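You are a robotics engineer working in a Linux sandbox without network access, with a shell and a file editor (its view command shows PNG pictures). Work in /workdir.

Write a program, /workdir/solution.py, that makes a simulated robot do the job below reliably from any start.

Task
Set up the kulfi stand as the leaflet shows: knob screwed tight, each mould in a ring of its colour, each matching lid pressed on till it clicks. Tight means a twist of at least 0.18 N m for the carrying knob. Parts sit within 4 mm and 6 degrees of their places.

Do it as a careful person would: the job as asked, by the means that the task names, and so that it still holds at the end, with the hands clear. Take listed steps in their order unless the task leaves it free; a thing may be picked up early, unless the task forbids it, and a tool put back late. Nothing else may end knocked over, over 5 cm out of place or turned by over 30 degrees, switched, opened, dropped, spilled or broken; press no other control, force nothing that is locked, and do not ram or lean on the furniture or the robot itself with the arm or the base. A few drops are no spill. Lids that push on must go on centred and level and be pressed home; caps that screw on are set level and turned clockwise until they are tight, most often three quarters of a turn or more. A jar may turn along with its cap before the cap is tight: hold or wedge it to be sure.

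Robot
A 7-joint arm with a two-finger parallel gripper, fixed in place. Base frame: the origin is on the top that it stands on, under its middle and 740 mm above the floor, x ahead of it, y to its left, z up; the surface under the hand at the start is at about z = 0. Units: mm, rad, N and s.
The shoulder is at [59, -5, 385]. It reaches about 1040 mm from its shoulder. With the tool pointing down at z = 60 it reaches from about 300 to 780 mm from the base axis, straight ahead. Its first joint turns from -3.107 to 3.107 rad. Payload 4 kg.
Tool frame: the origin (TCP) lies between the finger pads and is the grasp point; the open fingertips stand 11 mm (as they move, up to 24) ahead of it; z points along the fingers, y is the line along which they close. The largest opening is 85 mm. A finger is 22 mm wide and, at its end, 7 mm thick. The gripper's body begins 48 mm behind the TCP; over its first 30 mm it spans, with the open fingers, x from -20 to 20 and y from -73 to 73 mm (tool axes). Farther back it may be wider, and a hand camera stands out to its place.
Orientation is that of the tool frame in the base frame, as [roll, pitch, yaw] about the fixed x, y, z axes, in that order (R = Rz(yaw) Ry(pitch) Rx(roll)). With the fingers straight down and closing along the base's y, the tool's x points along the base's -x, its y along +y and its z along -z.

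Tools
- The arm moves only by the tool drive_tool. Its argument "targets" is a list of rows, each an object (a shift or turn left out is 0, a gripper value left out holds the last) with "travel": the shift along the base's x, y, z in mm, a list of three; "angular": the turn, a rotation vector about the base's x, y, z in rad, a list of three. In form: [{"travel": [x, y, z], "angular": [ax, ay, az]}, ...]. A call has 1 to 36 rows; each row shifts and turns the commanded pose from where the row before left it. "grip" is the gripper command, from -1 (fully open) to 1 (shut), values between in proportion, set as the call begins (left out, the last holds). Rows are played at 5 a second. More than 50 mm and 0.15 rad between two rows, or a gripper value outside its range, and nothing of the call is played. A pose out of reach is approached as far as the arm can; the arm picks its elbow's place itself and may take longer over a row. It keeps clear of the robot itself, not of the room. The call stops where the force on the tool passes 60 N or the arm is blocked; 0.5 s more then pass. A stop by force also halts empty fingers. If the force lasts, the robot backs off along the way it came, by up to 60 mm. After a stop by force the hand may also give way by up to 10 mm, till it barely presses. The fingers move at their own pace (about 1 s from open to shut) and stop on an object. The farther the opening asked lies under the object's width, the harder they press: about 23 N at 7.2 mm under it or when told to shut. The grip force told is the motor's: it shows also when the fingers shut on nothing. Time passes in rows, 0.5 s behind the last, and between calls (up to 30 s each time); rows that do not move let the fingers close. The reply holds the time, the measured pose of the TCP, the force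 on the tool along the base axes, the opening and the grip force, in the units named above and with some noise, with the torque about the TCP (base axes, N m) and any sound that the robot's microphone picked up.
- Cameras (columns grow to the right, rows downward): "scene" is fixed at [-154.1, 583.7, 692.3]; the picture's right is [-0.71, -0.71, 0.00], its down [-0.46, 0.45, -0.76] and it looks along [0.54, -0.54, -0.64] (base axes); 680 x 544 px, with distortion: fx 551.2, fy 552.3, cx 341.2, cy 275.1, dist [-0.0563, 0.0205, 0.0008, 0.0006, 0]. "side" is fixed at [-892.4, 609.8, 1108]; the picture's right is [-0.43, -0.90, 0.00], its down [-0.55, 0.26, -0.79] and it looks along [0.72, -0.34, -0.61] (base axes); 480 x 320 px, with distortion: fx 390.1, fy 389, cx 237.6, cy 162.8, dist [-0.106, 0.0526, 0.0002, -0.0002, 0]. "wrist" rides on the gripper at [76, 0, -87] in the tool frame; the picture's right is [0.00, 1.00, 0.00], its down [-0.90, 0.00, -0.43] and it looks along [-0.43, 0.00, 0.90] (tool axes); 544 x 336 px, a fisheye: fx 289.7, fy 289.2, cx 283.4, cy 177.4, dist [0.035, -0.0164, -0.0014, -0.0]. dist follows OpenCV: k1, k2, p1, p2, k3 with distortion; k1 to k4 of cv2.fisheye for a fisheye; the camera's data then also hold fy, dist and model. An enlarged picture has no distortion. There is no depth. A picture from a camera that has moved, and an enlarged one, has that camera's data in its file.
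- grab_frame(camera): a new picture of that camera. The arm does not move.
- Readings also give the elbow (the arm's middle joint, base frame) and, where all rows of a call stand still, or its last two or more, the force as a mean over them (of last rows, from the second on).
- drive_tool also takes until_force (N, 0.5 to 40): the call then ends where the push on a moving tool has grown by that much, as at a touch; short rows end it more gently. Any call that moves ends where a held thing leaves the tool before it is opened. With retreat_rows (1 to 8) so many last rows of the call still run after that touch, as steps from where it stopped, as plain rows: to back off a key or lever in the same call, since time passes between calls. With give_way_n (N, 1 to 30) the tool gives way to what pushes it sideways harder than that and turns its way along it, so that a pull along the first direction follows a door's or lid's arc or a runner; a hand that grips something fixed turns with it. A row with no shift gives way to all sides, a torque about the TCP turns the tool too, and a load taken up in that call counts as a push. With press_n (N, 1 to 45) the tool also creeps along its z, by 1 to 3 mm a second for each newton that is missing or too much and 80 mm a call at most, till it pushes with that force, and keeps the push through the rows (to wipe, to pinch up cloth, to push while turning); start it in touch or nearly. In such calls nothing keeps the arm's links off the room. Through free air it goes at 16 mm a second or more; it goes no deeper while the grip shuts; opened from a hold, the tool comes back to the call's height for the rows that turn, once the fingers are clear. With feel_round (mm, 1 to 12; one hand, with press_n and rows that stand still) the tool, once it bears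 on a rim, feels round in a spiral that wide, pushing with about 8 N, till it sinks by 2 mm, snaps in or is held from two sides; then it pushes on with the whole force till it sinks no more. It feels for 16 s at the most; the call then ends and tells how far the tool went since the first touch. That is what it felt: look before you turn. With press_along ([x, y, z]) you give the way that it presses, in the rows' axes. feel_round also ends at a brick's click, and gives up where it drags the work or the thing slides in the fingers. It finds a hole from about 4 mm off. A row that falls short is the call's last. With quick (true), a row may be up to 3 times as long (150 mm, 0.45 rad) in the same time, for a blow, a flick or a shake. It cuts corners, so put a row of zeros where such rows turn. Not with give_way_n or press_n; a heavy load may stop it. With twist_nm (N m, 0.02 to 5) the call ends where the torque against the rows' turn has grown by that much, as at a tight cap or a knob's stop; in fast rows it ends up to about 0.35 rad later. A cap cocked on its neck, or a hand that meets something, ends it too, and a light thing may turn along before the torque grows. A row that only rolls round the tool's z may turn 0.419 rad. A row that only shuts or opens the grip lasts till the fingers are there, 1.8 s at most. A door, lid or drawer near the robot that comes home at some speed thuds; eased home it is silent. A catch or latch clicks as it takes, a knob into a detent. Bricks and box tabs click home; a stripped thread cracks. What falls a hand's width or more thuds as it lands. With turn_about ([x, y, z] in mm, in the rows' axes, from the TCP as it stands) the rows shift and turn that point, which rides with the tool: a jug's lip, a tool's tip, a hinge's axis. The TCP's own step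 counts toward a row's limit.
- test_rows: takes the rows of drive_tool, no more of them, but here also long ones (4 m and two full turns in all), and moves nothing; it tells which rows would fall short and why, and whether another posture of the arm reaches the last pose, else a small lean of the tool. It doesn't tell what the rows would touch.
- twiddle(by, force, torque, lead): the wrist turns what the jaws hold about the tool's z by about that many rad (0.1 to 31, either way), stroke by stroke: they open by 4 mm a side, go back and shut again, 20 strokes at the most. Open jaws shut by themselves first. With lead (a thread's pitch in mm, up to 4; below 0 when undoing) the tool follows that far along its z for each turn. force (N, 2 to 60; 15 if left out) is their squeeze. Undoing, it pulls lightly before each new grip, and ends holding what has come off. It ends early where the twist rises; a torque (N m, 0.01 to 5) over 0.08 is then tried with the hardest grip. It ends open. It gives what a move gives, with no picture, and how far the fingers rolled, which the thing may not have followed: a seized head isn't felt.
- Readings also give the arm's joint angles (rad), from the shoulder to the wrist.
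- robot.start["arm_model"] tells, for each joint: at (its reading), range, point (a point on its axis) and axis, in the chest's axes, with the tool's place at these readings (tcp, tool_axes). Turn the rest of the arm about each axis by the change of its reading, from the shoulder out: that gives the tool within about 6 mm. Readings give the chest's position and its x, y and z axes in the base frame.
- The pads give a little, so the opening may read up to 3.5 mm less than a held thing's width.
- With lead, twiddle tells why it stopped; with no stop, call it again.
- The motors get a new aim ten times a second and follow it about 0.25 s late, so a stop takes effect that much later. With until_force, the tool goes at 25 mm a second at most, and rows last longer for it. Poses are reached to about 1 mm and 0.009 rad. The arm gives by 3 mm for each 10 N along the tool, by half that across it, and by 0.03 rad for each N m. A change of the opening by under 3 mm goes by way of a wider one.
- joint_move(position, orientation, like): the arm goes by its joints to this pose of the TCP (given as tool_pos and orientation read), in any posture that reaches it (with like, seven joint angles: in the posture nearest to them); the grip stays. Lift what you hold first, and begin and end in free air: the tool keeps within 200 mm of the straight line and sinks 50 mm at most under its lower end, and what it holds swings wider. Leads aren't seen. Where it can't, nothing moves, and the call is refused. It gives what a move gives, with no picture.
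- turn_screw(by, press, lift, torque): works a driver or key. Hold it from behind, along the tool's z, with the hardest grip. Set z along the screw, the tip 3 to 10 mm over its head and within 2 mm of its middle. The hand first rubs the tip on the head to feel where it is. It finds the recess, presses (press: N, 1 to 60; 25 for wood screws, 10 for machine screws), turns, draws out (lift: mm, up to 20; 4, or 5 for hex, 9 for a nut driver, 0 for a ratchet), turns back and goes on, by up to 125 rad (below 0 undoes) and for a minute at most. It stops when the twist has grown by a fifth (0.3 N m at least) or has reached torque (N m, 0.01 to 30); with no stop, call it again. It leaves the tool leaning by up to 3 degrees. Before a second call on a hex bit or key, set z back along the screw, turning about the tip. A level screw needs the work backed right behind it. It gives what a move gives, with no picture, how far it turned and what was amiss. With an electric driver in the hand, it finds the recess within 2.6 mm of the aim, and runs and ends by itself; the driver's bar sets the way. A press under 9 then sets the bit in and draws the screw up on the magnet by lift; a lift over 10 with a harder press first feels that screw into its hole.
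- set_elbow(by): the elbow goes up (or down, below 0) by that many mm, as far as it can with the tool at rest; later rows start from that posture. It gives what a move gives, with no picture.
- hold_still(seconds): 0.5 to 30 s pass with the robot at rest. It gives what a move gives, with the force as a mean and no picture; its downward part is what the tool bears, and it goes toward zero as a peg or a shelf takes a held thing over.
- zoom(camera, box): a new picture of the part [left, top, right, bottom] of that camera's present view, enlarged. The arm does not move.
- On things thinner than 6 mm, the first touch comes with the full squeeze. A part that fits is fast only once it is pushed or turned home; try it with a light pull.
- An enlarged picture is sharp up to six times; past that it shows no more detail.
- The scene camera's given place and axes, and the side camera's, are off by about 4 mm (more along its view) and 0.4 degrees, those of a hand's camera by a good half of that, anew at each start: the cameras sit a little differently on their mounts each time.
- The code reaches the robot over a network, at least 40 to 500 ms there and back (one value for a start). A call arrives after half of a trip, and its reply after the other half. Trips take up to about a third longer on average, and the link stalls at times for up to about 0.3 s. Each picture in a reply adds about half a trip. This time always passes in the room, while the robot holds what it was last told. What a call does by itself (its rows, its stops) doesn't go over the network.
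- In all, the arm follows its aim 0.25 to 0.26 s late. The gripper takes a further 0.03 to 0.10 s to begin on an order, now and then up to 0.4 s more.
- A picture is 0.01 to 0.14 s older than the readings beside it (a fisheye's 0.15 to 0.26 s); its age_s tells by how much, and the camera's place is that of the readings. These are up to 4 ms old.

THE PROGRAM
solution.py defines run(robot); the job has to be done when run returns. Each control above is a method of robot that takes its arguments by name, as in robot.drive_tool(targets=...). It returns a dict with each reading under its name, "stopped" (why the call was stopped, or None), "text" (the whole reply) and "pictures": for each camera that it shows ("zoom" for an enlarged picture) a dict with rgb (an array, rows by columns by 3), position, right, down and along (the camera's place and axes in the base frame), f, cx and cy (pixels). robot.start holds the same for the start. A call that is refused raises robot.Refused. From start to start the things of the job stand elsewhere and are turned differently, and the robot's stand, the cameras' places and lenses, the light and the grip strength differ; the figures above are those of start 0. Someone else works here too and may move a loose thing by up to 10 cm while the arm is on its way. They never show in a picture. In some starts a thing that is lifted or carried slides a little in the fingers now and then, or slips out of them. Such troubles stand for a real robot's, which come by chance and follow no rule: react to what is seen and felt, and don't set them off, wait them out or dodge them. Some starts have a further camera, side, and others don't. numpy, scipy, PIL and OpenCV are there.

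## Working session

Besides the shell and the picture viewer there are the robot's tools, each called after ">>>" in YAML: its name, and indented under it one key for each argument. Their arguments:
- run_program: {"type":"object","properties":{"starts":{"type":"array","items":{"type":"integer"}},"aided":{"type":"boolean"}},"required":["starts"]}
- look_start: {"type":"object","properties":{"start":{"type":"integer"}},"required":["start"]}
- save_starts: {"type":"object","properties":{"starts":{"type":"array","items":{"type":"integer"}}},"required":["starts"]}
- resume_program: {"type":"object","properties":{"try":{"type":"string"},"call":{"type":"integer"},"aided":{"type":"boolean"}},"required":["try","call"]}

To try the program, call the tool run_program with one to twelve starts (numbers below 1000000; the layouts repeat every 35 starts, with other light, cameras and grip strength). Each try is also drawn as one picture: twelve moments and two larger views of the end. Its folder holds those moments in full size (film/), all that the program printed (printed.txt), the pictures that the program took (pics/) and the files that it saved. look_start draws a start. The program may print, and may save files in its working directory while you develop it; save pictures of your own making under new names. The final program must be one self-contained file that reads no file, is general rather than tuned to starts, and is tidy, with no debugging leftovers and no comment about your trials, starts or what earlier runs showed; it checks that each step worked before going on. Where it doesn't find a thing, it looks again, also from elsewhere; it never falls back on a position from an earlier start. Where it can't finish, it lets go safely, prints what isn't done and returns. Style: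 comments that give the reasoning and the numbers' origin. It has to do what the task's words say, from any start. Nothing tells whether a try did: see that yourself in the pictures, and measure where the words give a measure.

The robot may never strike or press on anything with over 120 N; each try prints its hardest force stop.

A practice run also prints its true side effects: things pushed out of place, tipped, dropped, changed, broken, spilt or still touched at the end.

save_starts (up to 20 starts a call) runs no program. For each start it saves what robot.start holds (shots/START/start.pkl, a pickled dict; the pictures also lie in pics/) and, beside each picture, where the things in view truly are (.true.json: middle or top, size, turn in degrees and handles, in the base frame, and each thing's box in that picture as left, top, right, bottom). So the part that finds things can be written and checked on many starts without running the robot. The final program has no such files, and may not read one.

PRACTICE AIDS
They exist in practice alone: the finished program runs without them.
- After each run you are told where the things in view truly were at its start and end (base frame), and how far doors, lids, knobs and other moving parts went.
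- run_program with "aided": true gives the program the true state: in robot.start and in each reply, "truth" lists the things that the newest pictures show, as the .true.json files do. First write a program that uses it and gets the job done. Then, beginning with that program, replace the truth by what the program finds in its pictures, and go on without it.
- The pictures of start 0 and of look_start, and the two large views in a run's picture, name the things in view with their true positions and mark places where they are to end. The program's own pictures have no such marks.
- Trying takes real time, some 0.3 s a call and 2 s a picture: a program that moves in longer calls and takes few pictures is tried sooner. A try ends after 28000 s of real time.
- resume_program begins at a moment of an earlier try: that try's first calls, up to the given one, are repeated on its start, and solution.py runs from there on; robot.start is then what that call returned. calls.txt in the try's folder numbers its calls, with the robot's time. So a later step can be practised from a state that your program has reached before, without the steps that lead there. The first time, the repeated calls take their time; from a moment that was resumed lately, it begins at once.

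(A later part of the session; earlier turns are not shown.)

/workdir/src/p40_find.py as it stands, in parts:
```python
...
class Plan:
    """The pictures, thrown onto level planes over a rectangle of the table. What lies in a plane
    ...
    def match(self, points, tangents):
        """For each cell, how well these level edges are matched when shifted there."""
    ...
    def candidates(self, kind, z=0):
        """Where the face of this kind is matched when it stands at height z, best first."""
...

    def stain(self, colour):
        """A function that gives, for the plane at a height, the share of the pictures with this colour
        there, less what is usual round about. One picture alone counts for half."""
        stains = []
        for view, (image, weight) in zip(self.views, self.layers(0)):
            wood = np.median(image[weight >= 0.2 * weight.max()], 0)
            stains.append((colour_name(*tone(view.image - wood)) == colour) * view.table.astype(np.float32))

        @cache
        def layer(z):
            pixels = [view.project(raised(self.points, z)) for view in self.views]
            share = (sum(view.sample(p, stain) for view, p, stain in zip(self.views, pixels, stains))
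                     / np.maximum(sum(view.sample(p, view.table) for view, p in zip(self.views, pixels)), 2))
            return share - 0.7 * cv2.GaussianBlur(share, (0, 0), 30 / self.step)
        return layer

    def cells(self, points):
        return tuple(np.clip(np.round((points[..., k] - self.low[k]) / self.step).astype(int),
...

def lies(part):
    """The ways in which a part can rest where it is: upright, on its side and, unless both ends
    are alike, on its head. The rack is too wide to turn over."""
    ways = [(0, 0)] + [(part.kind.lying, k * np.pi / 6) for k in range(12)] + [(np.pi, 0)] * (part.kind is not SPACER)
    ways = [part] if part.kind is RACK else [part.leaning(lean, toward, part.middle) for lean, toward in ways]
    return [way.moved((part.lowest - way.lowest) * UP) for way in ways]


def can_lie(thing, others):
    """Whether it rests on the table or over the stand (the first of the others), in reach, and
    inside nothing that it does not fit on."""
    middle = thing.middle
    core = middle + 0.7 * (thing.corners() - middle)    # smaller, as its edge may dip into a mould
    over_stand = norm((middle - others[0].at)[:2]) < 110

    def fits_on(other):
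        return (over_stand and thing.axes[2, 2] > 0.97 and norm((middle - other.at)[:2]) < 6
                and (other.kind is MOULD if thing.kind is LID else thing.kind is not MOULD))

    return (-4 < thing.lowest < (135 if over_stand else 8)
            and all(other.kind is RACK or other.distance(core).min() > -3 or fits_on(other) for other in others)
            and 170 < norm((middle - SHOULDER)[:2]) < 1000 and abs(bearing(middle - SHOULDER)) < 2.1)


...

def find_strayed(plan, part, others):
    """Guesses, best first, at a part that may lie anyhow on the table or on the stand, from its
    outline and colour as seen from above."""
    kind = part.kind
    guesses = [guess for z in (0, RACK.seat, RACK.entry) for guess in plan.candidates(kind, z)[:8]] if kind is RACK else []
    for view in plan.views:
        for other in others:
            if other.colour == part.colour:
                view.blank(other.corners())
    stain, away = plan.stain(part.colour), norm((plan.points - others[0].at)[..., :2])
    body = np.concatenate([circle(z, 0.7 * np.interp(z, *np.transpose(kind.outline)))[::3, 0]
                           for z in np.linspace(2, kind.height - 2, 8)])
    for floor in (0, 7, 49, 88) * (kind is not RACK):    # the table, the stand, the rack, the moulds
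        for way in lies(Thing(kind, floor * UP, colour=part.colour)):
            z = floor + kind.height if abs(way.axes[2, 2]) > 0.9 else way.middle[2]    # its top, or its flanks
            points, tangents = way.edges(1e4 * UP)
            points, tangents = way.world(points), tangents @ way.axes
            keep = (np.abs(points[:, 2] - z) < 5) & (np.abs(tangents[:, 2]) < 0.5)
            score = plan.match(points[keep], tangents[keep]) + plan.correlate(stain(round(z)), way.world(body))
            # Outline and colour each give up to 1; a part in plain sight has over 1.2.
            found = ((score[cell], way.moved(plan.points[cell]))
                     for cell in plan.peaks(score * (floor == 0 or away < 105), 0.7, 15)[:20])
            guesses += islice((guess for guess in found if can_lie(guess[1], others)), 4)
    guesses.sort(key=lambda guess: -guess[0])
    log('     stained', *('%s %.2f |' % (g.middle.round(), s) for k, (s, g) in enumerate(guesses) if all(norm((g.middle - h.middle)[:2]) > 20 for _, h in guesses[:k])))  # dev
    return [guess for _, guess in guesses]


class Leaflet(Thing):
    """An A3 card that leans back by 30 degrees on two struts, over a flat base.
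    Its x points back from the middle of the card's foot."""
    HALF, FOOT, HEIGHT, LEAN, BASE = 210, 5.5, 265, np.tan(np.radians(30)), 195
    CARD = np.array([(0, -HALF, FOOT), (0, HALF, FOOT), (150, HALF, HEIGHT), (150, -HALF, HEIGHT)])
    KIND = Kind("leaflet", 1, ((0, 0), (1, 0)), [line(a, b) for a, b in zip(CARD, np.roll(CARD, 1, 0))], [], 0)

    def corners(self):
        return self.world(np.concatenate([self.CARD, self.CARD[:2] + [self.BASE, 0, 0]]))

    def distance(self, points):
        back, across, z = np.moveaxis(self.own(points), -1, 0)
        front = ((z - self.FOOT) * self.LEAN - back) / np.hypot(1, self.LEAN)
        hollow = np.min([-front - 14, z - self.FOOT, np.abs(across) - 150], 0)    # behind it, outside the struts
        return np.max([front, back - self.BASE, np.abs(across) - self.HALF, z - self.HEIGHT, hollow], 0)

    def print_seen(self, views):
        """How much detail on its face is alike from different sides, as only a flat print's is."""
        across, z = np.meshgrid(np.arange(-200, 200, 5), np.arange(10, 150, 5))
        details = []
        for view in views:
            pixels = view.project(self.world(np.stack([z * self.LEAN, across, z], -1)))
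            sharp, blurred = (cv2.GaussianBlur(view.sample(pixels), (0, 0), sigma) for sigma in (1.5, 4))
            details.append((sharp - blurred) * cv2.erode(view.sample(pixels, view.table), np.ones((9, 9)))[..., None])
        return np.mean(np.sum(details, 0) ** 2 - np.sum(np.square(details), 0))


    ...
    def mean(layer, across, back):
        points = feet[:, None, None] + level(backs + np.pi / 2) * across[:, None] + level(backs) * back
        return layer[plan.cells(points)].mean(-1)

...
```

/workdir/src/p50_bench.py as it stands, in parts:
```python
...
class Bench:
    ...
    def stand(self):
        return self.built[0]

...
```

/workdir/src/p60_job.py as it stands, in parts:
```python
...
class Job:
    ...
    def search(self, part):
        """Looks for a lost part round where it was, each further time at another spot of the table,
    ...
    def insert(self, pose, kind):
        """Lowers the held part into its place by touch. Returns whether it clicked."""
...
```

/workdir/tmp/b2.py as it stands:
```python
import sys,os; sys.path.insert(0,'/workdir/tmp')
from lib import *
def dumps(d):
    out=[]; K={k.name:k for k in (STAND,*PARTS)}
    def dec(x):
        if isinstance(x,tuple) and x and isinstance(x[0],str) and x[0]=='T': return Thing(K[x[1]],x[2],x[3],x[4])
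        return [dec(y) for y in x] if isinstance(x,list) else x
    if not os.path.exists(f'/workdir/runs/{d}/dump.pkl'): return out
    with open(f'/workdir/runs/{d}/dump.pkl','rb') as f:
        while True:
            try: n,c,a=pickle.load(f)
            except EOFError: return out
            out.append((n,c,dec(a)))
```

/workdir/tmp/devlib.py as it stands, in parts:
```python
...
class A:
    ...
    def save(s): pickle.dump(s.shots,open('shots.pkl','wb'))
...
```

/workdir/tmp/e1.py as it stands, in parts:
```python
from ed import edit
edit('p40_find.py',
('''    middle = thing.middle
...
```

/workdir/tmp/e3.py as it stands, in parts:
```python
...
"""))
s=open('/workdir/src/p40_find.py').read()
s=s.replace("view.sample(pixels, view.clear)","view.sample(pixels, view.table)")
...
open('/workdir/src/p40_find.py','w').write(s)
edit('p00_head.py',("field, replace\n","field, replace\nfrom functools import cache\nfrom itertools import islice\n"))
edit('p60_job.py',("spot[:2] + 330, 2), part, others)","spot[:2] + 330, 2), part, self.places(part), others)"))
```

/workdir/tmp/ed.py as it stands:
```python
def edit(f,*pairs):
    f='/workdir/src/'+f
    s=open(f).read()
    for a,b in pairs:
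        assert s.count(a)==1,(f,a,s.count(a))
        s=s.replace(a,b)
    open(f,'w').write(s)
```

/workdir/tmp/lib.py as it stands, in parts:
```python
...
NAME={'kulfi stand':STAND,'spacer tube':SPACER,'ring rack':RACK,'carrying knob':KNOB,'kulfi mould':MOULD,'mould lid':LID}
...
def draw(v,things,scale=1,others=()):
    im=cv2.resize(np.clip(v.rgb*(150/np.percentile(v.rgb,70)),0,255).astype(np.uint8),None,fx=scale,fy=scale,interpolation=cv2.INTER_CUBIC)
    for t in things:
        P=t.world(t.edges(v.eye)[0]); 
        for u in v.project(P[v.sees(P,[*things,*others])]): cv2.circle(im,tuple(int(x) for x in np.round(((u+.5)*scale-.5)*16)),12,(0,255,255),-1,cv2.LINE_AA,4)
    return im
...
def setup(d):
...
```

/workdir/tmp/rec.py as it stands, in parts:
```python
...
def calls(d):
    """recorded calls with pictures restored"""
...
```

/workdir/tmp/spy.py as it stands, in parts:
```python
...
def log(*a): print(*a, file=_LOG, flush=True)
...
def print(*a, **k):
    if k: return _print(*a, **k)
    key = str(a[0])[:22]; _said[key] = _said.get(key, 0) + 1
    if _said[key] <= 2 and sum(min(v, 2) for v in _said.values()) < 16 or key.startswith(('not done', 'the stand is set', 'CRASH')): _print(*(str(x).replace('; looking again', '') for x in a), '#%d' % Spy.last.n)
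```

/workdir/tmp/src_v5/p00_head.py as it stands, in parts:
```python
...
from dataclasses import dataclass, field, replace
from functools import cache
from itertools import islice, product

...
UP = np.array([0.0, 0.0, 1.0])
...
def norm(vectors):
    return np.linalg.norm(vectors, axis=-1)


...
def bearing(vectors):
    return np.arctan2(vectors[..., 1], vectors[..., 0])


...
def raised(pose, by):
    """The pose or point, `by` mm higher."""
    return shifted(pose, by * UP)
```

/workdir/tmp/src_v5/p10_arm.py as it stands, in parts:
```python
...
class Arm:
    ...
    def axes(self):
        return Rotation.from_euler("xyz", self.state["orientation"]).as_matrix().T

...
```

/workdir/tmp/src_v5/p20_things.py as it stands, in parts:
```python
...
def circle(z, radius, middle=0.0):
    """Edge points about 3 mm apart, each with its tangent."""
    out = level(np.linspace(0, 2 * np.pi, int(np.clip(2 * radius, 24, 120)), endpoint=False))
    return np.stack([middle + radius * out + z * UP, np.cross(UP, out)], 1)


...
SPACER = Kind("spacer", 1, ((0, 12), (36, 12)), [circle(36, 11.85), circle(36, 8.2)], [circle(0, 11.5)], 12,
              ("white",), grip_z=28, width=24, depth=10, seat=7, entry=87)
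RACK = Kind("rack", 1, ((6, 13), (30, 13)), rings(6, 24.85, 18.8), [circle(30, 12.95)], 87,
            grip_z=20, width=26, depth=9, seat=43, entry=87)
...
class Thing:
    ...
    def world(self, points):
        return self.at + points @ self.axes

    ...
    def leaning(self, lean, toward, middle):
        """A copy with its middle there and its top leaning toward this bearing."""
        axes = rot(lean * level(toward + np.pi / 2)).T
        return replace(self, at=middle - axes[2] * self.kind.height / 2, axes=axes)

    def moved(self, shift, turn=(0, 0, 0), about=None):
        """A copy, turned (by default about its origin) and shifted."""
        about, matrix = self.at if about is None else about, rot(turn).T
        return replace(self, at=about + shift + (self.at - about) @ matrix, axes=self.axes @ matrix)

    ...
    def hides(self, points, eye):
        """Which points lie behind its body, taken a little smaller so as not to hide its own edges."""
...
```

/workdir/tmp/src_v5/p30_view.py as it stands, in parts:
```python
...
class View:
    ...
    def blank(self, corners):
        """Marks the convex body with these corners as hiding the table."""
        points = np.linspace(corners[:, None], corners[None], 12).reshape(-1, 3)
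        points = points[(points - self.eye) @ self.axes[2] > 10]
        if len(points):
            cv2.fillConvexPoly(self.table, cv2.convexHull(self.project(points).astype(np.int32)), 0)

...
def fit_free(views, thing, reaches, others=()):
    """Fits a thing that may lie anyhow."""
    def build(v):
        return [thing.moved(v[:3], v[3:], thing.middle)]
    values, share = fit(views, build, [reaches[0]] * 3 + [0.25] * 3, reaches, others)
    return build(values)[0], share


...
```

```bash
cd /workdir/tmp && grep -n 'close\|^pick\|^search' ../runs/033_start3/log.txt | sed -n '/lid/,$p' | grep -B3 'pick pink lid.*merit -\?[0-9]' | cut -c1-210 | tail -12; cat > mkset.py <<'E'
# collects the close looks of searches into tmp/close_RUN.pkl
import sys; sys.path.insert(0,'/workdir/tmp')
from b2 import *
def cases(d):
    L=open(f'/workdir/runs/{d}/log.txt').read().split('\n'); D={c:a for n,c,a in dumps(d)}; C=calls(d)
    out=[]; n=0; zs=[]; ws=[]; cur=None
    for l in L:
        if m:=re.match(r'#(\d+) (\w+)',l):
            n=int(m[1])
            if m[2]=='zoom': zs.append(n)
            if m[2]=='grab_frame': ws.append(n)
        elif l.startswith('search'):
            part,spot,others,places=D[n]
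            T={}
            for k in ws[-3:]:
                for t in C[k][2].get('truth') or []:
                    if NAME.get(t['name']) is part.kind and all(o.kind is not part.kind or norm(o.middle-t['centre'])>9 for o in others): T[tuple(np.round(t['centre']))]=t
            cur=dict(run=d,n=n,wide=ws[-3:],truth=list(T.values()),close=[]); out.append(cur)
        elif l.startswith('   close'):
            cur['close'].append((zs[-3:],np.array(re.search(r'\[(.*?)\]',l)[1].split(),float)))
    return out
if __name__=='__main__':
  for d in sys.argv[1:]:
    cs=cases(d); print(d,len(cs),sum(len(c['close']) for c in cs),sorted({(tuple(int(x) for x in t['centre']),t['tilt']) for c in cs for t in c['truth']}))
E
python3 mkset.py 031_start5 031_start14 033_start{19,3,12,31,20,7}
```

```text
1449:   close [ 469.23 -245.75   23.  ] (array([ 469.99, -247.18,   22.7 ]), array([-0.68, -0.73,  0.12]), '0.76', ([-1.0, -0.2, -0.3], {'centre': [471.0, -247.0, 23.0], 'yaw': -52.0, 'tilt': 83, 'foot_top_z': 
1451:pick pink lid [ 474.39 -242.46   22.82] merit -9.6 [ 462.64 -254.48   38.11   -2.36   -0.6     0.  ]
--
1664:   close [ 40.43 367.36  23.  ] (array([ 39.86, 368.5 ,  23.09]), array([0.87, 0.49, 0.08]), '0.20', ([-245.1, 443.5, -60.9], {'centre': [285.0, -75.0, 84.0], 'yaw': -103.0, 'tilt': 0, 'foot_top_z': [77.0,
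1675:search pink lid [739.23  32.25   0.  ]
1683:   close [ 513.23 -237.75   23.  ] (array([ 514.3 , -238.55,   22.91]), array([-0.62, -0.77,  0.14]), '0.75', ([-0.7, -0.5, -0.1], {'centre': [515.0, -238.0, 23.0], 'yaw': -47.0, 'tilt': 83, 'foot_top_z': 
1685:pick pink lid [ 518.34 -233.53   22.78] merit -9.6 [ 507.39 -246.27   38.16   -2.3    -0.6     0.  ]
--
1896:   close [174.43 565.36  23.  ] (array([176.27, 566.4 ,  22.35]), array([-0.46,  0.88,  0.1 ]), '0.23', ([-167.7, 620.4, -61.6], {'centre': [344.0, -54.0, 84.0], 'yaw': -101.0, 'tilt': 0, 'foot_top_z': [77
1907:search pink lid [739.23  32.25   0.  ]
1915:   close [ 515.23 -237.75   23.  ] (array([ 517.46, -238.08,   22.45]), array([-0.62, -0.77,  0.14]), '0.82', ([-0.5, -0.1, -0.6], {'centre': [518.0, -238.0, 23.0], 'yaw': -48.0, 'tilt': 83, 'foot_top_z': 
1917:pick pink lid [ 521.51 -233.07   22.78] merit -9.6 [ 510.58 -245.82   38.17   -2.3    -0.6     0.  ]
031_start5 35 68 [((257, -318, 7), 180), ((271, -316, 7), 180), ((310, -295, 7), 180), ((321, -285, 7), 180), ((359, -259, 7), 180), ((360, -95, 7), 180), ((393, -230, 7), 180), ((491, -240, 7), 180), ((509, -157, 7), 0), ((520, -219, 7), 180), ((571, 75, 18), 0)]
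031_start14 1 1 [((527, -179, 7), 0)]
033_start19 3 3 [((597, -112, 40), 0), ((782, -117, 17), 85), ((791, 98, 18), 0)]
033_start3 40 81 [((329, -139, 72), 107), ((338, -307, 40), 0), ((340, -301, 40), 0), ((345, 121, 15), 0), ((370, -278, 17), 85), ((390, -96, 50), 21), ((464, -150, 17), 85), ((471, -247, 23), 83), ((473, -278, 23), 83), ((500, -29, 17), 85), ((515, -238, 23), 83), ((518, -238, 23), 83), ((520, -21, 40), 0), ((540, -168, 23), 83)]
033_start12 30 30 [((430, 314, 88), 17), ((437, 316, 87), 11), ((534, 141, 40), 0), ((538, 128, 40), 0), ((691, 370, 17), 85)]
033_start31 42 85 [((494, -43, 80), 43), ((559, -198, 17), 85), ((590, -231, 40), 0), ((649, -84, 18), 0), ((898, -116, 40), 0)]
033_start20 40 75 [((385, 120, 15), 0), ((498, -132, 69), 43)]
033_start7 26 26 [((264, -154, 14), 84), ((343, 37, 14), 84), ((368, 144, 29), 0), ((432, -85, 25), 0), ((447, -25, 36), 178)]
```

```bash
cd /workdir/tmp && python3 - <<'E'
from ed import edit
edit('p40_find.py',('''    core = middle + 0.7 * (thing.corners() - middle)    # smaller, as its edge may dip into a mould
''','''    core = np.linspace(thing.corners(), middle, 4)[1:]    # without its edge, which may dip into a mould
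'''),('other.distance(core).min() > -3','other.distance(core).min() > -3'))
E
cat > b8.py <<'E'
import sys; sys.path.insert(0,'/workdir/tmp')
from mkset import *
from PIL import Image
d=sys.argv[1]; tr=np.array(eval(sys.argv[2])); V,T=setup(d); D={c:a for n,c,a in dumps(d)}
cs=[c for c in cases(d) if any(norm(t['centre']-tr)<2 for t in c['truth'])]
for c in cs[:2]:
    part,spot,others,places=D[c['n']]
    for z,m in c['close']:
        if norm((m-tr)[:2])>35: continue
        W=[V[k] for k in z]; t0=time.time()
        G=[part.leaning(l,k*np.pi/4,tr) for l in (0.75,) for k in range(8)]
        R=sorted((fit_free(W,g,(9,5,3,1.5,1),others) for g in G),key=lambda r:-r[1]); f,s=R[0]
        print(c['n'],z,m,'best from truth',f.middle,f.axes[2],'%.2f'%s,can_lie(f,others),'%.2f s/fit'%((time.time()-t0)/8))
        Image.fromarray(np.hstack([cv2.resize(draw(v,[f],1,others),None,fx=.8,fy=.8)[:430,:430] for v in W])).save('v.png')
E
python3 b8.py 033_start31 [494,-43,80]; python3 b8.py 033_start20 [498,-132,69]
```

```text
346 [348, 350, 352] [496.11 -52.74  47.  ] best from truth [494.52 -43.16  80.22] [ 0.1  -0.67  0.73] 0.75 True 0.11 s/fit
366 [368, 370, 372] [488.9  -72.67  89.  ] best from truth [494.66 -43.44  80.21] [ 0.1  -0.67  0.73] 0.72 True 0.11 s/fit
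366 [374, 376, 378] [516.9  -62.67  47.  ] best from truth [494.48 -43.31  79.97] [ 0.09 -0.67  0.74] 0.76 True 0.12 s/fit
277 [279, 281, 283] [ 481.24 -115.24   47.  ] best from truth [ 497.17 -131.87   69.55] [-0.45  0.52  0.73] 0.76 True 0.10 s/fit
277 [285, 287, 289] [ 499.24 -133.24   65.44] best from truth [ 497.17 -131.91   69.51] [-0.45  0.52  0.73] 0.82 True 0.10 s/fit
297 [299, 301, 303] [ 479.99 -149.55  128.  ] best from truth [ 497.12 -131.91   69.91] [-0.45  0.52  0.73] 0.75 True 0.12 s/fit
297 [311, 313, 315] [ 517.99 -125.55   23.44] best from truth [ 497.21 -132.06   69.63] [-0.45  0.52  0.73] 0.78 True 0.11 s/fit
```

```bash
cd /workdir/tmp && cp -r ../src src_v6 && python3 - <<'E'
from ed import edit
s=open('/workdir/src/p40_find.py').read()
a=s.index('def find_strayed('); b=s.index('class Leaflet(')
new='''def find_strayed(plan, part, others):
    """Guesses, best first, at a part that may rest on the table, or lie anyhow on the stand.
    Its outline as seen from above and its colour are tried in a stack of planes."""
    kind = part.kind
    if kind is RACK:
        guesses = [guess for z in (0, 7, RACK.seat, 65, RACK.entry) for guess in plan.candidates(kind, z)[:8]]
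        return [guess for _, guess in sorted(guesses, key=lambda guess: -guess[0])]
    for view, other in product(plan.views, others):
        if other.colour == part.colour:
            view.blank(other.corners())
    heights = np.arange(1, 150, 6)
    edges, stain = np.array([plan.edges(z)[0] for z in heights], np.complex64), plan.stain(part.colour, heights)
    body = np.concatenate([circle(z, 0.7 * np.interp(z, *np.transpose(kind.outline)))[k::6, 0]
                           for k, z in enumerate(np.linspace(2, kind.height - 2, 6))])

    def cells(points):
        return np.round(points / [plan.step, plan.step, 6]).astype(int) @ [1, stain.shape[2], stain[0].size]

    def best_spots(way, middles):
        """The best of these places for its middle, one for each 40 mm square."""
        points, tangents = way.edges(1e4 * UP)
        points, tangents = way.world(points), tangents @ way.axes
        keep = np.flatnonzero(~way.hides(points, 1e4 * UP) & (np.abs(tangents[:, 2]) < 0.6))[::2]
        middle = cells(middles - raised(plan.points[0, 0], heights[0]))[:, None]
        outline = edges.take(middle + cells(points[keep] - way.middle), mode="clip") @ -np.exp(-2j * bearing(tangents[keep]))
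        score = outline.real / len(keep) + stain.take(middle + cells(way.world(body) - way.middle), mode="clip").mean(1)
        order = np.argsort(-score)
        order = order[np.unique(middles[order, :2] // 40 @ [1, 999], return_index=True)[1]]
        # Outline and colour each give up to 1; a part in plain sight has over 1.2.
        return [(score[k], way.moved(middles[k] - way.middle)) for k in order if score[k] > 0.7]

    # Only the places with most of its colour round them are tried.
    blurred = np.array([cv2.GaussianBlur(layer, (0, 0), 8 / plan.step) for layer in stain])
    guesses = []
    for way in lies(Thing(kind, np.zeros(3), colour=part.colour), 24):
        layer = blurred[int(way.middle[2] / 6)]
        guesses += best_spots(way, raised(plan.points[layer >= np.quantile(layer, 0.9)], way.middle[2]))
    near = norm(plan.points - others[0].at) < 105
    if near.any():
        middles = (plan.points[near] + heights[2:-3, None, None] * UP).reshape(-1, 3)
        middles = middles[np.argsort(-blurred[2:-3, near].ravel())[:30000]]
        middles = middles[np.min([other.distance(middles) for other in others if other.kind is not RACK], 0) > 0]
        for k, upward in enumerate(np.linspace(1, -1, 200)):    # the golden angle spreads the axes evenly
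            guesses += best_spots(part.leaning(np.arccos(upward), 2.4 * k, np.zeros(3)), middles)
    guesses = list(islice((guess for guess in sorted(guesses, key=lambda guess: -guess[0]) if can_lie(guess[1], others)), 400))
    log('     stained', *('%s %.2f |' % (g.middle.round(), s) for k, (s, g) in enumerate(guesses) if all(norm((g.middle - h.middle)[:2]) > 20 for _, h in guesses[:k])))  # dev
    find_strayed.scores = [s for s, g in guesses]  # dev
    return [guess for _, guess in guesses]


'''
open('/workdir/src/p40_find.py','w').write(s[:a]+new+s[b:])
edit('p40_find.py',
('''    def stain(self, colour):
        """A function that gives, for the plane at a height, the share of the pictures with this colour
        there, less what is usual round about. One picture alone counts for half."""''',
'''    def stain(self, colour, heights):
        """For the planes at these heights, the share of the pictures with this colour there,
        less what is usual round about. One picture alone counts for half."""'''),
('''        @cache
        def layer(z):''','''        def layer(z):'''),
('''        return layer

''','''        return np.array([layer(z) for z in heights])

'''),
('def lies(part):','def lies(part, directions=12):'),
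('''    ways = [(0, 0)] + [(part.kind.lying, k * np.pi / 6) for k in range(12)] + [(np.pi, 0)] * (part.kind is not SPACER)
''','''    ways = [(part.kind.lying, 2 * np.pi * k / directions) for k in range(directions)]
    ways = [(0, 0), *ways] + [(np.pi, 0)] * (part.kind is not SPACER)
'''))
edit('p00_head.py',('from functools import cache\n',''))
E
cat > b9.py <<'E'
# wide stage on each distinct case
import sys; sys.path.insert(0,'/workdir/tmp')
from mkset import *
for d in sys.argv[1:]:
    V,T=setup(d); D={c:a for n,c,a in dumps(d)}; done={}
    for c in cases(d):
        part,spot,others,places=D[c['n']]
        tr=[t for t in c['truth'] if norm(np.array(t['centre'][:2])-spot[:2])<250]
        if not tr: continue
        t=min(tr,key=lambda t:norm(t['centre']-spot)); key=tuple(int(x) for x in t['centre']); done[key]=done.get(key,0)+1
        if done[key]>(2 if t['centre'][2]>45 else 1) or len(done)>7: continue
        W=[V[k] for k in c['wide']]; t0=time.time(); G=find_strayed(Plan(W,spot[:2]-330,spot[:2]+330,2),part,others); S=getattr(find_strayed,'scores',[0]*99) if part.kind is not RACK else [0]*99
        top=[k for k,g in enumerate(G) if all(norm((g.middle-h.middle)[:2])>20 for h in G[:k])]
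        ok=[k for k,g in enumerate(G) if norm(g.middle-t['centre'])<14 and abs(np.degrees(np.arccos(g.axes[2,2]))-t['tilt'])<25]
        print(d[4:],c['n'],part,key,t['tilt'],'| first ok',ok[:1],['%.2f'%S[k] for k in ok[:1]],'| tops',*['%s %d %.2f'%((G[k].middle-t['centre']).round().astype(int).tolist(),np.degrees(np.arccos(G[k].axes[2,2])),S[k]) for k in top[:2]],'%.0fs'%(time.time()-t0),flush=True)
E
(python3 b9.py 033_start{31,20,7,19} 031_start14 > o1.txt 2>&1 &  python3 b9.py 033_start{3,12} 031_start5 > o2.txt 2>&1; wait); cat o1.txt o2.txt
```

```text
Shell command timed out.
Tool interaction exceeded 880.0 seconds.
```

```bash

```

```text
(no output)
```

```bash
cd /workdir; ps aux --sort=-%cpu | head -5; free -m; echo; cat tmp/o1.txt | head -20; echo; cat tmp/o2.txt | head -20; wc -l src/*.py; cat tmp/b9.py
```

```text
USER       PID %CPU %MEM    VSZ   RSS TTY      STAT START   TIME COMMAND
root        48  2.6  0.0      0     0 ?        S    12:59  12:48 [kswapd0]
root         1  0.3  0.3  65152 12900 ?        S<Ll 12:59   1:40 /process_api --firecracker-init --addr 0.0.0.0:2024 --max-ws-buffer-size 32768 --block-local-connections --log-vsock-port 5002 --control-vsock-port 5001 --listen-vsock-port 2024 --tcp-readiness-only --auth-required
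root        47  0.0  0.0      0     0 ?        I<   12:59   0:21 [kworker/1:1H-kblockd]
               total        used        free      shared  buff/cache   available
Mem:            3987         224        3853          13          67        3763
Swap:              0           0           0


    66 src/p00_head.py
   146 src/p10_arm.py
   167 src/p20_things.py
   191 src/p30_view.py
   365 src/p40_find.py
   184 src/p50_bench.py
   790 src/p60_job.py
  1909 total
# wide stage on each distinct case
import sys; sys.path.insert(0,'/workdir/tmp')
from mkset import *
for d in sys.argv[1:]:
    V,T=setup(d); D={c:a for n,c,a in dumps(d)}; done={}
    for c in cases(d):
        part,spot,others,places=D[c['n']]
        tr=[t for t in c['truth'] if norm(np.array(t['centre'][:2])-spot[:2])<250]
        if not tr: continue
        t=min(tr,key=lambda t:norm(t['centre']-spot)); key=tuple(int(x) for x in t['centre']); done[key]=done.get(key,0)+1
        if done[key]>(2 if t['centre'][2]>45 else 1) or len(done)>7: continue
        W=[V[k] for k in c['wide']]; t0=time.time(); G=find_strayed(Plan(W,spot[:2]-330,spot[:2]+330,2),part,others); S=getattr(find_strayed,'scores',[0]*99) if part.kind is not RACK else [0]*99
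        top=[k for k,g in enumerate(G) if all(norm((g.middle-h.middle)[:2])>20 for h in G[:k])]
        ok=[k for k,g in enumerate(G) if norm(g.middle-t['centre'])<14 and abs(np.degrees(np.arccos(g.axes[2,2]))-t['tilt'])<25]
        print(d[4:],c['n'],part,key,t['tilt'],'| first ok',ok[:1],['%.2f'%S[k] for k in ok[:1]],'| tops',*['%s %d %.2f'%((G[k].middle-t['centre']).round().astype(int).tolist(),np.degrees(np.arccos(G[k].axes[2,2])),S[k]) for k in top[:2]],'%.0fs'%(time.time()-t0),flush=True)
```

```bash
cd /workdir; cat src/p40_find.py
```

```text
# ---------------------------------------------------------------- finding things

class Plan:
    """The pictures, thrown onto level planes over a rectangle of the table. What lies in a plane
    keeps its true shape there and falls on the same spot from every picture."""

    def __init__(self, views, low, high, step):
        self.views, self.low, self.step = views, np.array(low, float), step
        x, y = np.meshgrid(*(np.arange(a, b, step) for a, b in zip(low, high)))
        self.points = np.stack([x, y, 0 * x], -1)
        self.known_edges = {}

    def layers(self, z):
        """For each picture, its colours in the plane and how much they count."""
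        points = raised(self.points, z)
        for view in self.views:
            pixels = view.project(points)
            seen = cv2.erode(view.sample(pixels, view.table), np.ones((3, 3), np.uint8))
            yield view.sample(pixels), seen * ((view.eye[2] - z) / norm(points - view.eye)) ** 3

    def edges(self, z, faint=0.02):
        """Edge directions as complex numbers (doubled angle, length up to 1), and where they are known.
        A slope of 0.02 per mm is above the grain and below the weakest edge of a part."""
        total, weights = 0, 1e-3
        for image, weight in self.layers(z):
            dx, dy = (cv2.Sobel(image, -1, *order) / (8 * self.step) for order in ((1, 0), (0, 1)))
            total += weight * ((dx + 1j * dy) ** 2).sum(-1) / ((dx ** 2 + dy ** 2).sum(-1) + faint ** 2)
            weights += weight
        return total / weights, weights > 0.02

    def peaks(self, score, least, apart):
        size = int(2 * apart / self.step) + 1
        found = np.argwhere((score > least) & (score == cv2.dilate(score, np.ones((size, size), np.uint8))))
        return sorted(map(tuple, found), key=lambda cell: -score[cell])

    def correlate(self, image, points, weights=1.0):
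        """For each cell, the weighted mean of the image at these offsets from it."""
        half = int(np.abs(points[:, :2]).max() / self.step) + 2
        kernel = np.zeros((2 * half + 1,) * 2)
        np.add.at(kernel, tuple((np.round(points[:, 1::-1] / self.step).astype(int) + half).T), weights)
        return cv2.filter2D(image.astype(float), -1, kernel / len(points))

    def match(self, points, tangents):
        """For each cell, how well these level edges are matched when shifted there."""
        z = round(points[:, 2].mean())
        if z not in self.known_edges:
            self.known_edges[z] = self.edges(z)
        (edges, known), normals = self.known_edges[z], -np.exp(2j * bearing(tangents))
        return (sum(self.correlate(part(edges), points, part(normals)) for part in (np.real, np.imag))
                / np.maximum(self.correlate(known, points), 0.7))

    def candidates(self, kind, z=0):
        """Where the face of this kind is matched when it stands at height z, best first."""
        points, tangents = np.concatenate(kind.face).transpose(1, 0, 2)
        turns = [rot(turn * UP).T for turn in (np.arange(0, SIXTH, 0.08) if kind is RACK else [0])]
        scores = [self.match(raised(points @ axes, z), tangents @ axes) for axes in turns]
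        score, best = np.max(scores, 0), np.argmax(scores, 0)
        return [(score[cell], Thing(kind, raised(self.points[cell], z), turns[best[cell]]))
                for cell in self.peaks(score, 0.25, min(kind.radius, 30))]

    def stain(self, colour, heights):
        """For the planes at these heights, the share of the pictures with this colour there,
        less what is usual round about. One picture alone counts for half."""
        stains = []
        for view, (image, weight) in zip(self.views, self.layers(0)):
            wood = np.median(image[weight >= 0.2 * weight.max()], 0)
            stains.append((colour_name(*tone(view.image - wood)) == colour) * view.table.astype(np.float32))

        def layer(z):
            pixels = [view.project(raised(self.points, z)) for view in self.views]
            share = (sum(view.sample(p, stain) for view, p, stain in zip(self.views, pixels, stains))
                     / np.maximum(sum(view.sample(p, view.table) for view, p in zip(self.views, pixels)), 2))
            return share - 0.7 * cv2.GaussianBlur(share, (0, 0), 30 / self.step)
        return np.array([layer(z) for z in heights])

    def cells(self, points):
        return tuple(np.clip(np.round((points[..., k] - self.low[k]) / self.step).astype(int),
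                             0, self.points.shape[1 - k] - 1) for k in (1, 0))

    def paper(self, z):
        """From 0 to 1: how much bluer than the wood and the walls. Unseen spots get 0.3."""
        total, weights = 0.003, 0.01
        for image, weight in self.layers(z):
            blue = image[..., 2] - image[..., 0]
            if (weight > 0.05).any():
                total += weight * np.clip((blue - np.quantile(blue[weight > 0.05], 0.3)) / 0.3, 0, 1)
                weights += weight
        return total / weights


def tone(colours):
    """Brightness, red over green and blue over green, of colours as a View holds them."""
    red, green, blue = np.moveaxis(colours, -1, 0)
    return (red + green + blue) * 2 / 3, red - green, blue - green


def tint(views, thing, points, others):
    """The tone at these points of a thing, against the wood round it, which takes out the light
    and the camera's cast."""
    wood = thing.at * [1, 1, 0] + np.concatenate([circle(0, thing.kind.radius + d)[:, 0] for d in (20, 35)])
    found = []
    for view in views:
        own, round_it = view.sees(points, others), view.sees(wood, [thing, *others])
        if own.mean() > 0.3 and round_it.sum() > 10:
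            found.append(np.median(view.sample(view.project(points[own])), 0)
                         - np.median(view.sample(view.project(wood[round_it])), 0))
    return tone(np.median(found, 0) if found else np.zeros(3))


def colour_name(bright, red, blue):
    """By the hue. Against wood, pink lies at about 40 degrees, yellow at -80, green at -140, and
    black and white, which are only less brown, at 120."""
    hue = np.degrees(np.arctan2(blue, red))
    grey = (80 < hue) & (hue < 165)
    return np.select([np.hypot(red, blue) < np.where(grey, 0.08, 0.2), grey & (bright < -0.25), grey,
                      np.abs(hue - 45) <= 35, np.abs(hue + 78) <= 32, np.abs(hue) > 110],
                     ["", "black", "white", *COLOURS], "")


def recognise(views, thing, others):
    """Fits the thing to the nearest pictures. Returns it, and how well its edges and colour bear it out."""
    kind, top = thing.kind, thing.world(thing.kind.face[0][:, 0])
    views = sorted((view for view in views if view.sees(top, others).mean() > 0.5),
                   key=lambda view: norm(view.eye - thing.at))[:6 if kind is LID else 3]    # a lid may glare
    thing, share = fit_standing(views[:3], thing, (4, 2.5, 1.5, 1.2), others)
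    if share < 0.3:
        return thing, 0
    if kind is RACK:
        right = set(colour_name(*ring_tints(views, thing, others).T)) >= set(COLOURS)
    else:
        # The top's colour is read inside its rim; there a mould is dark, and a lid is not.
        patch = circle(kind.height, 10 if kind is SPACER else 0.55 * kind.radius)[:, 0]
        bright, *hue = tint(views, thing, thing.world(patch), others)
        thing.colour = str(colour_name(bright, *hue))
        right = thing.colour in kind.colours and (kind is not MOULD or bright < -0.4)
        log('     recognise', thing, thing.at, '%.2f' % share, np.r_[bright, hue], len(views))  # dev
    return thing, right * share * len(views)


def ring_tints(views, rack, others):
    return np.array([tint(views, rack, rack.world(circle(6, 22, middle)[:, 0]), others) for middle in RINGS])


def ring_colours(views, rack, others):
    """Opposite rings are alike. Of the three pairs, pink has the most red and blue, green the least red."""
    _, red, blue = ring_tints(views, rack, others).reshape(2, 3, 3).mean(0).T
    pink, green = np.argmax(red + blue), np.argmin(red)
    if pink == green or np.ptp(red) < 0.2:
        raise Trouble("the rings' colours are not to be made out")
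    return ["pink" if k % 3 == pink else "green" if k % 3 == green else "yellow" for k in range(6)]


def find_parts(plan, kinds, present):
    """The parts that stand upright in a plan, apart from the things `present`, each with how sure it is."""
    candidates = [(score + (kind is RACK), thing) for kind in kinds for score, thing in plan.candidates(kind)[:30]]
    found = {}
    for score, thing in sorted(candidates, key=lambda candidate: -candidate[0]):
        others, room = [*present, *found], 0.6 * min(thing.kind.radius, 25)
        if score > 0.42 and all(other.distance(thing.at + 4 * UP) > room for other in others):
            thing, support = recognise(plan.views, thing, others)
            if support:
                found[thing] = support
    return found


def lies(part, directions=12):
    """The ways in which a part can rest where it is: upright, on its side and, unless both ends
    are alike, on its head. The rack is too wide to turn over."""
    ways = [(part.kind.lying, 2 * np.pi * k / directions) for k in range(directions)]
    ways = [(0, 0), *ways] + [(np.pi, 0)] * (part.kind is not SPACER)
    ways = [part] if part.kind is RACK else [part.leaning(lean, toward, part.middle) for lean, toward in ways]
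    return [way.moved((part.lowest - way.lowest) * UP) for way in ways]


def can_lie(thing, others):
    """Whether it rests on the table or over the stand (the first of the others), in reach, and
    inside nothing that it does not fit on."""
    middle = thing.middle
    core = np.linspace(thing.corners(), middle, 4)[1:]    # without its edge, which may dip into a mould
    over_stand = norm((middle - others[0].at)[:2]) < 110

    def fits_on(other):
        return (over_stand and thing.axes[2, 2] > 0.97 and norm((middle - other.at)[:2]) < 6
                and (other.kind is MOULD if thing.kind is LID else thing.kind is not MOULD))

    return (-4 < thing.lowest < (135 if over_stand else 8)
            and all(other.kind is RACK or other.distance(core).min() > -3 or fits_on(other) for other in others)
            and 170 < norm((middle - SHOULDER)[:2]) < 1000 and abs(bearing(middle - SHOULDER)) < 2.1)


def best_guess(views, guesses, others):
    """Fits each guess. The best has the most edge points found, less half of those missed.
    Returns it and the share found."""
    def ranked(things, reaches):
        fits = [fit_free(views, thing, reaches, others) for thing in things]
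        return sorted(((thing, share) for thing, share in fits if can_lie(thing, others)), key=lambda fitted: -worth(*fitted))

    def worth(thing, share):
        return (1.5 * share - 0.5) * sum(view.sees(thing.world(thing.edges(view.eye)[0]), [thing, *others]).sum()
                                         for view in views)

    # Coarse steps reach far but mix up edges that lie close together, so every guess is also tried
    # with fine ones alone, and so is the best spot in the end.
    fits = ranked(guesses + [thing for thing, _ in ranked(guesses, (9, 5, 3))[:5]], (3, 1.5, 1))
    if not fits:
        return None, 0
    best = fits[0][0]
    fits = ranked([best, best.moved(0, np.pi * best.axes[0], best.middle), *lies(best)], (2, 1.5, 1)) or fits
    log('     guesses', *('%s %s %.2f %d |' % (t.middle.round(), t.axes[2].round(1), s, worth(t, s)) for t, s in fits[:4]))  # dev
    return fits[0]


def find_strayed(plan, part, others):
    """Guesses, best first, at a part that may rest on the table, or lie anyhow on the stand.
    Its outline as seen from above and its colour are tried in a stack of planes."""
    kind = part.kind
    if kind is RACK:
        guesses = [guess for z in (0, 7, RACK.seat, 65, RACK.entry) for guess in plan.candidates(kind, z)[:8]]
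        return [guess for _, guess in sorted(guesses, key=lambda guess: -guess[0])]
    for view, other in product(plan.views, others):
        if other.colour == part.colour:
            view.blank(other.corners())
    heights = np.arange(1, 150, 6)
    edges, stain = np.array([plan.edges(z)[0] for z in heights], np.complex64), plan.stain(part.colour, heights)
    body = np.concatenate([circle(z, 0.7 * np.interp(z, *np.transpose(kind.outline)))[k::6, 0]
                           for k, z in enumerate(np.linspace(2, kind.height - 2, 6))])

    def cells(points):
        return np.round(points / [plan.step, plan.step, 6]).astype(int) @ [1, stain.shape[2], stain[0].size]

    def best_spots(way, middles):
        """The best of these places for its middle, one for each 40 mm square."""
        points, tangents = way.edges(1e4 * UP)
        points, tangents = way.world(points), tangents @ way.axes
        keep = np.flatnonzero(~way.hides(points, 1e4 * UP) & (np.abs(tangents[:, 2]) < 0.6))[::2]
        middle = cells(middles - raised(plan.points[0, 0], heights[0]))[:, None]
        outline = edges.take(middle + cells(points[keep] - way.middle), mode="clip") @ -np.exp(-2j * bearing(tangents[keep]))
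        score = outline.real / len(keep) + stain.take(middle + cells(way.world(body) - way.middle), mode="clip").mean(1)
        order = np.argsort(-score)
        order = order[np.unique(middles[order, :2] // 40 @ [1, 999], return_index=True)[1]]
        # Outline and colour each give up to 1; a part in plain sight has over 1.2.
        return [(score[k], way.moved(middles[k] - way.middle)) for k in order if score[k] > 0.7]

    # Only the places with most of its colour round them are tried.
    blurred = np.array([cv2.GaussianBlur(layer, (0, 0), 8 / plan.step) for layer in stain])
    guesses = []
    for way in lies(Thing(kind, np.zeros(3), colour=part.colour), 24):
        layer = blurred[int(way.middle[2] / 6)]
        guesses += best_spots(way, raised(plan.points[layer >= np.quantile(layer, 0.9)], way.middle[2]))
    near = norm(plan.points - others[0].at) < 105
    if near.any():
        middles = (plan.points[near] + heights[2:-3, None, None] * UP).reshape(-1, 3)
        middles = middles[np.argsort(-blurred[2:-3, near].ravel())[:30000]]
        middles = middles[np.min([other.distance(middles) for other in others if other.kind is not RACK], 0) > 0]
        for k, upward in enumerate(np.linspace(1, -1, 200)):    # the golden angle spreads the axes evenly
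            guesses += best_spots(part.leaning(np.arccos(upward), 2.4 * k, np.zeros(3)), middles)
    guesses = list(islice((guess for guess in sorted(guesses, key=lambda guess: -guess[0]) if can_lie(guess[1], others)), 400))
    log('     stained', *('%s %.2f |' % (g.middle.round(), s) for k, (s, g) in enumerate(guesses) if all(norm((g.middle - h.middle)[:2]) > 20 for _, h in guesses[:k])))  # dev
    find_strayed.scores = [s for s, g in guesses]  # dev
    return [guess for _, guess in guesses]


class Leaflet(Thing):
    """An A3 card that leans back by 30 degrees on two struts, over a flat base.
    Its x points back from the middle of the card's foot."""
    HALF, FOOT, HEIGHT, LEAN, BASE = 210, 5.5, 265, np.tan(np.radians(30)), 195
    CARD = np.array([(0, -HALF, FOOT), (0, HALF, FOOT), (150, HALF, HEIGHT), (150, -HALF, HEIGHT)])
    KIND = Kind("leaflet", 1, ((0, 0), (1, 0)), [line(a, b) for a, b in zip(CARD, np.roll(CARD, 1, 0))], [], 0)

    def corners(self):
        return self.world(np.concatenate([self.CARD, self.CARD[:2] + [self.BASE, 0, 0]]))

    def distance(self, points):
        back, across, z = np.moveaxis(self.own(points), -1, 0)
        front = ((z - self.FOOT) * self.LEAN - back) / np.hypot(1, self.LEAN)
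        hollow = np.min([-front - 14, z - self.FOOT, np.abs(across) - 150], 0)    # behind it, outside the struts
        return np.max([front, back - self.BASE, np.abs(across) - self.HALF, z - self.HEIGHT, hollow], 0)

    def print_seen(self, views):
        """How much detail on its face is alike from different sides, as only a flat print's is."""
        across, z = np.meshgrid(np.arange(-200, 200, 5), np.arange(10, 150, 5))
        details = []
        for view in views:
            pixels = view.project(self.world(np.stack([z * self.LEAN, across, z], -1)))
            sharp, blurred = (cv2.GaussianBlur(view.sample(pixels), (0, 0), sigma) for sigma in (1.5, 4))
            details.append((sharp - blurred) * cv2.erode(view.sample(pixels, view.table), np.ones((9, 9)))[..., None])
        return np.mean(np.sum(details, 0) ** 2 - np.sum(np.square(details), 0))


def find_leaflet(plan):
    """Every spot on the border of a papery patch is tried as the middle of its foot. The table's
    own edge can look like that too, so the print decides between the best spots."""
    heights = (0, 60, 120, 180)
    paper = [plan.paper(z) for z in heights]
    slope = np.stack(np.gradient(cv2.GaussianBlur(paper[0], (0, 0), 10 / plan.step))[::-1], -1)
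    border = norm(slope) / plan.step > 0.008
    feet = plan.points[border]
    backs = bearing(slope[border])[:, None, None] + np.radians(np.arange(-9, 9.1, 1.5))[:, None]
    inner, ends = np.linspace(-1, 1, 9) * (Leaflet.HALF - 8), np.array([-1, 1]) * (Leaflet.HALF + 8)

    def mean(layer, across, back):
        points = feet[:, None, None] + level(backs + np.pi / 2) * across[:, None] + level(backs) * back
        return layer[plan.cells(points)].mean(-1)

    score = mean(paper[0], inner, 5) - mean(paper[0], inner, -7)
    for z, layer in zip(heights, paper):
        score += (mean(layer, inner, z * Leaflet.LEAN + 5) - mean(layer, ends, z * Leaflet.LEAN + 5)) / 2
    found = []
    for _ in range(5):
        best = np.unravel_index(score.argmax(), score.shape)
        leaflet = Leaflet(Leaflet.KIND, feet[best[0]], rot(backs[best][0] * UP).T)
        found.append(fit_standing(plan.views, leaflet, (12, 6, 4))[0])
        log('   leaflet?', leaflet.at, '%.1f %.2f ->' % (np.degrees(leaflet.turn), score[best]), found[-1].at, '%.1f print %.4f' % (np.degrees(found[-1].turn), found[-1].print_seen(plan.views)))  # dev
        score[norm(feet - leaflet.at) < 120] = 0
    leaflet = max(found, key=lambda leaflet: leaflet.print_seen(plan.views))

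    def attempt(start):
        def build(v):
            return [leaflet.moved(start + [v[0], v[1], 0], v[2] * UP)]
        values, share = fit(plan.views, build, [8, 8, 0.03, *MOUNT_ERROR], (6, 4, 2.5), remount=True)
        return share, build(values)[0]

    # The frames of its print run close to its edges, so the last fit starts from several spots.
    return best_of(map(attempt, [0 * UP, *(7 * level(SIXTH * np.arange(6)))]))[1]


def find_walls(plan, leaflet, things):
    """Walls have the table's colour, but a dark band shows where they meet it. They run about
    square to the leaflet, beyond it and all the things. Returns rows of (normal, distance, height)."""
    total, weights, disc = 0, 1e-3, np.ones((int(40 / plan.step) | 1,) * 2, np.uint8)
    wooden = cv2.dilate(plan.paper(0), disc) < 0.5
    for image, weight in plan.layers(0):
        weight = weight * cv2.erode((weight > 0).astype(np.uint8), disc) * wooden
        # The band is a fifth darker than what is beside it; the grain is much fainter.
        total += weight * np.clip(cv2.morphologyEx(image.mean(-1), cv2.MORPH_BLACKHAT, disc) / 0.08, 0, 1)
        weights += weight
    points, dark = plan.points[weights > 0.02], (total / weights)[weights > 0.02]
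    inside = np.array([*leaflet.corners(), *(thing.at for thing in things)])
    sizes = np.array([0] * 6 + [thing.kind.radius for thing in things])

    def band(angle):
        """For the darkest line with this normal: how dark it is and how far, and how far the things reach."""
        normal, along = level(angle), level(angle + np.pi / 2)
        beside = np.abs(points @ along - inside.mean(0) @ along) < 550
        bins = np.maximum(points[beside] @ normal / plan.step, 0).astype(int)
        share = np.bincount(bins, dark[beside], 999) / (np.bincount(bins, None, 999) + 60 / plan.step)
        extent = (inside @ normal + sizes).max()
        share[:int(max(extent - 5, 400) / plan.step)] = 0    # the robot itself needs 400
        # By touch, a wall is 11 mm beyond where its band begins.
        return share.max(), np.argmax(share > 0.75 * share.max()) * plan.step + 11, extent

    sides = leaflet.turn + np.pi / 2 * np.arange(-1, 2)
    askew = max(np.radians(np.arange(-12, 12.1, 0.5)), key=lambda a: sum(band(side + a)[0] ** 4 for side in sides))
    walls = []
    for side in sides:
        normal, (darkness, far, extent) = level(side + askew), band(side + askew)
        if darkness > 0.35:
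            walls.append((normal, far, np.inf))
        elif side == leaflet.turn:    # the leaflet hides most of a wall right behind it
            walls.append((normal, extent + 10, np.inf))
        # Where the table goes on, other people's things are on it: a fence keeps the hand above them.
        walls.append((normal, extent + 90, Leaflet.HEIGHT + 15))
    return walls
```

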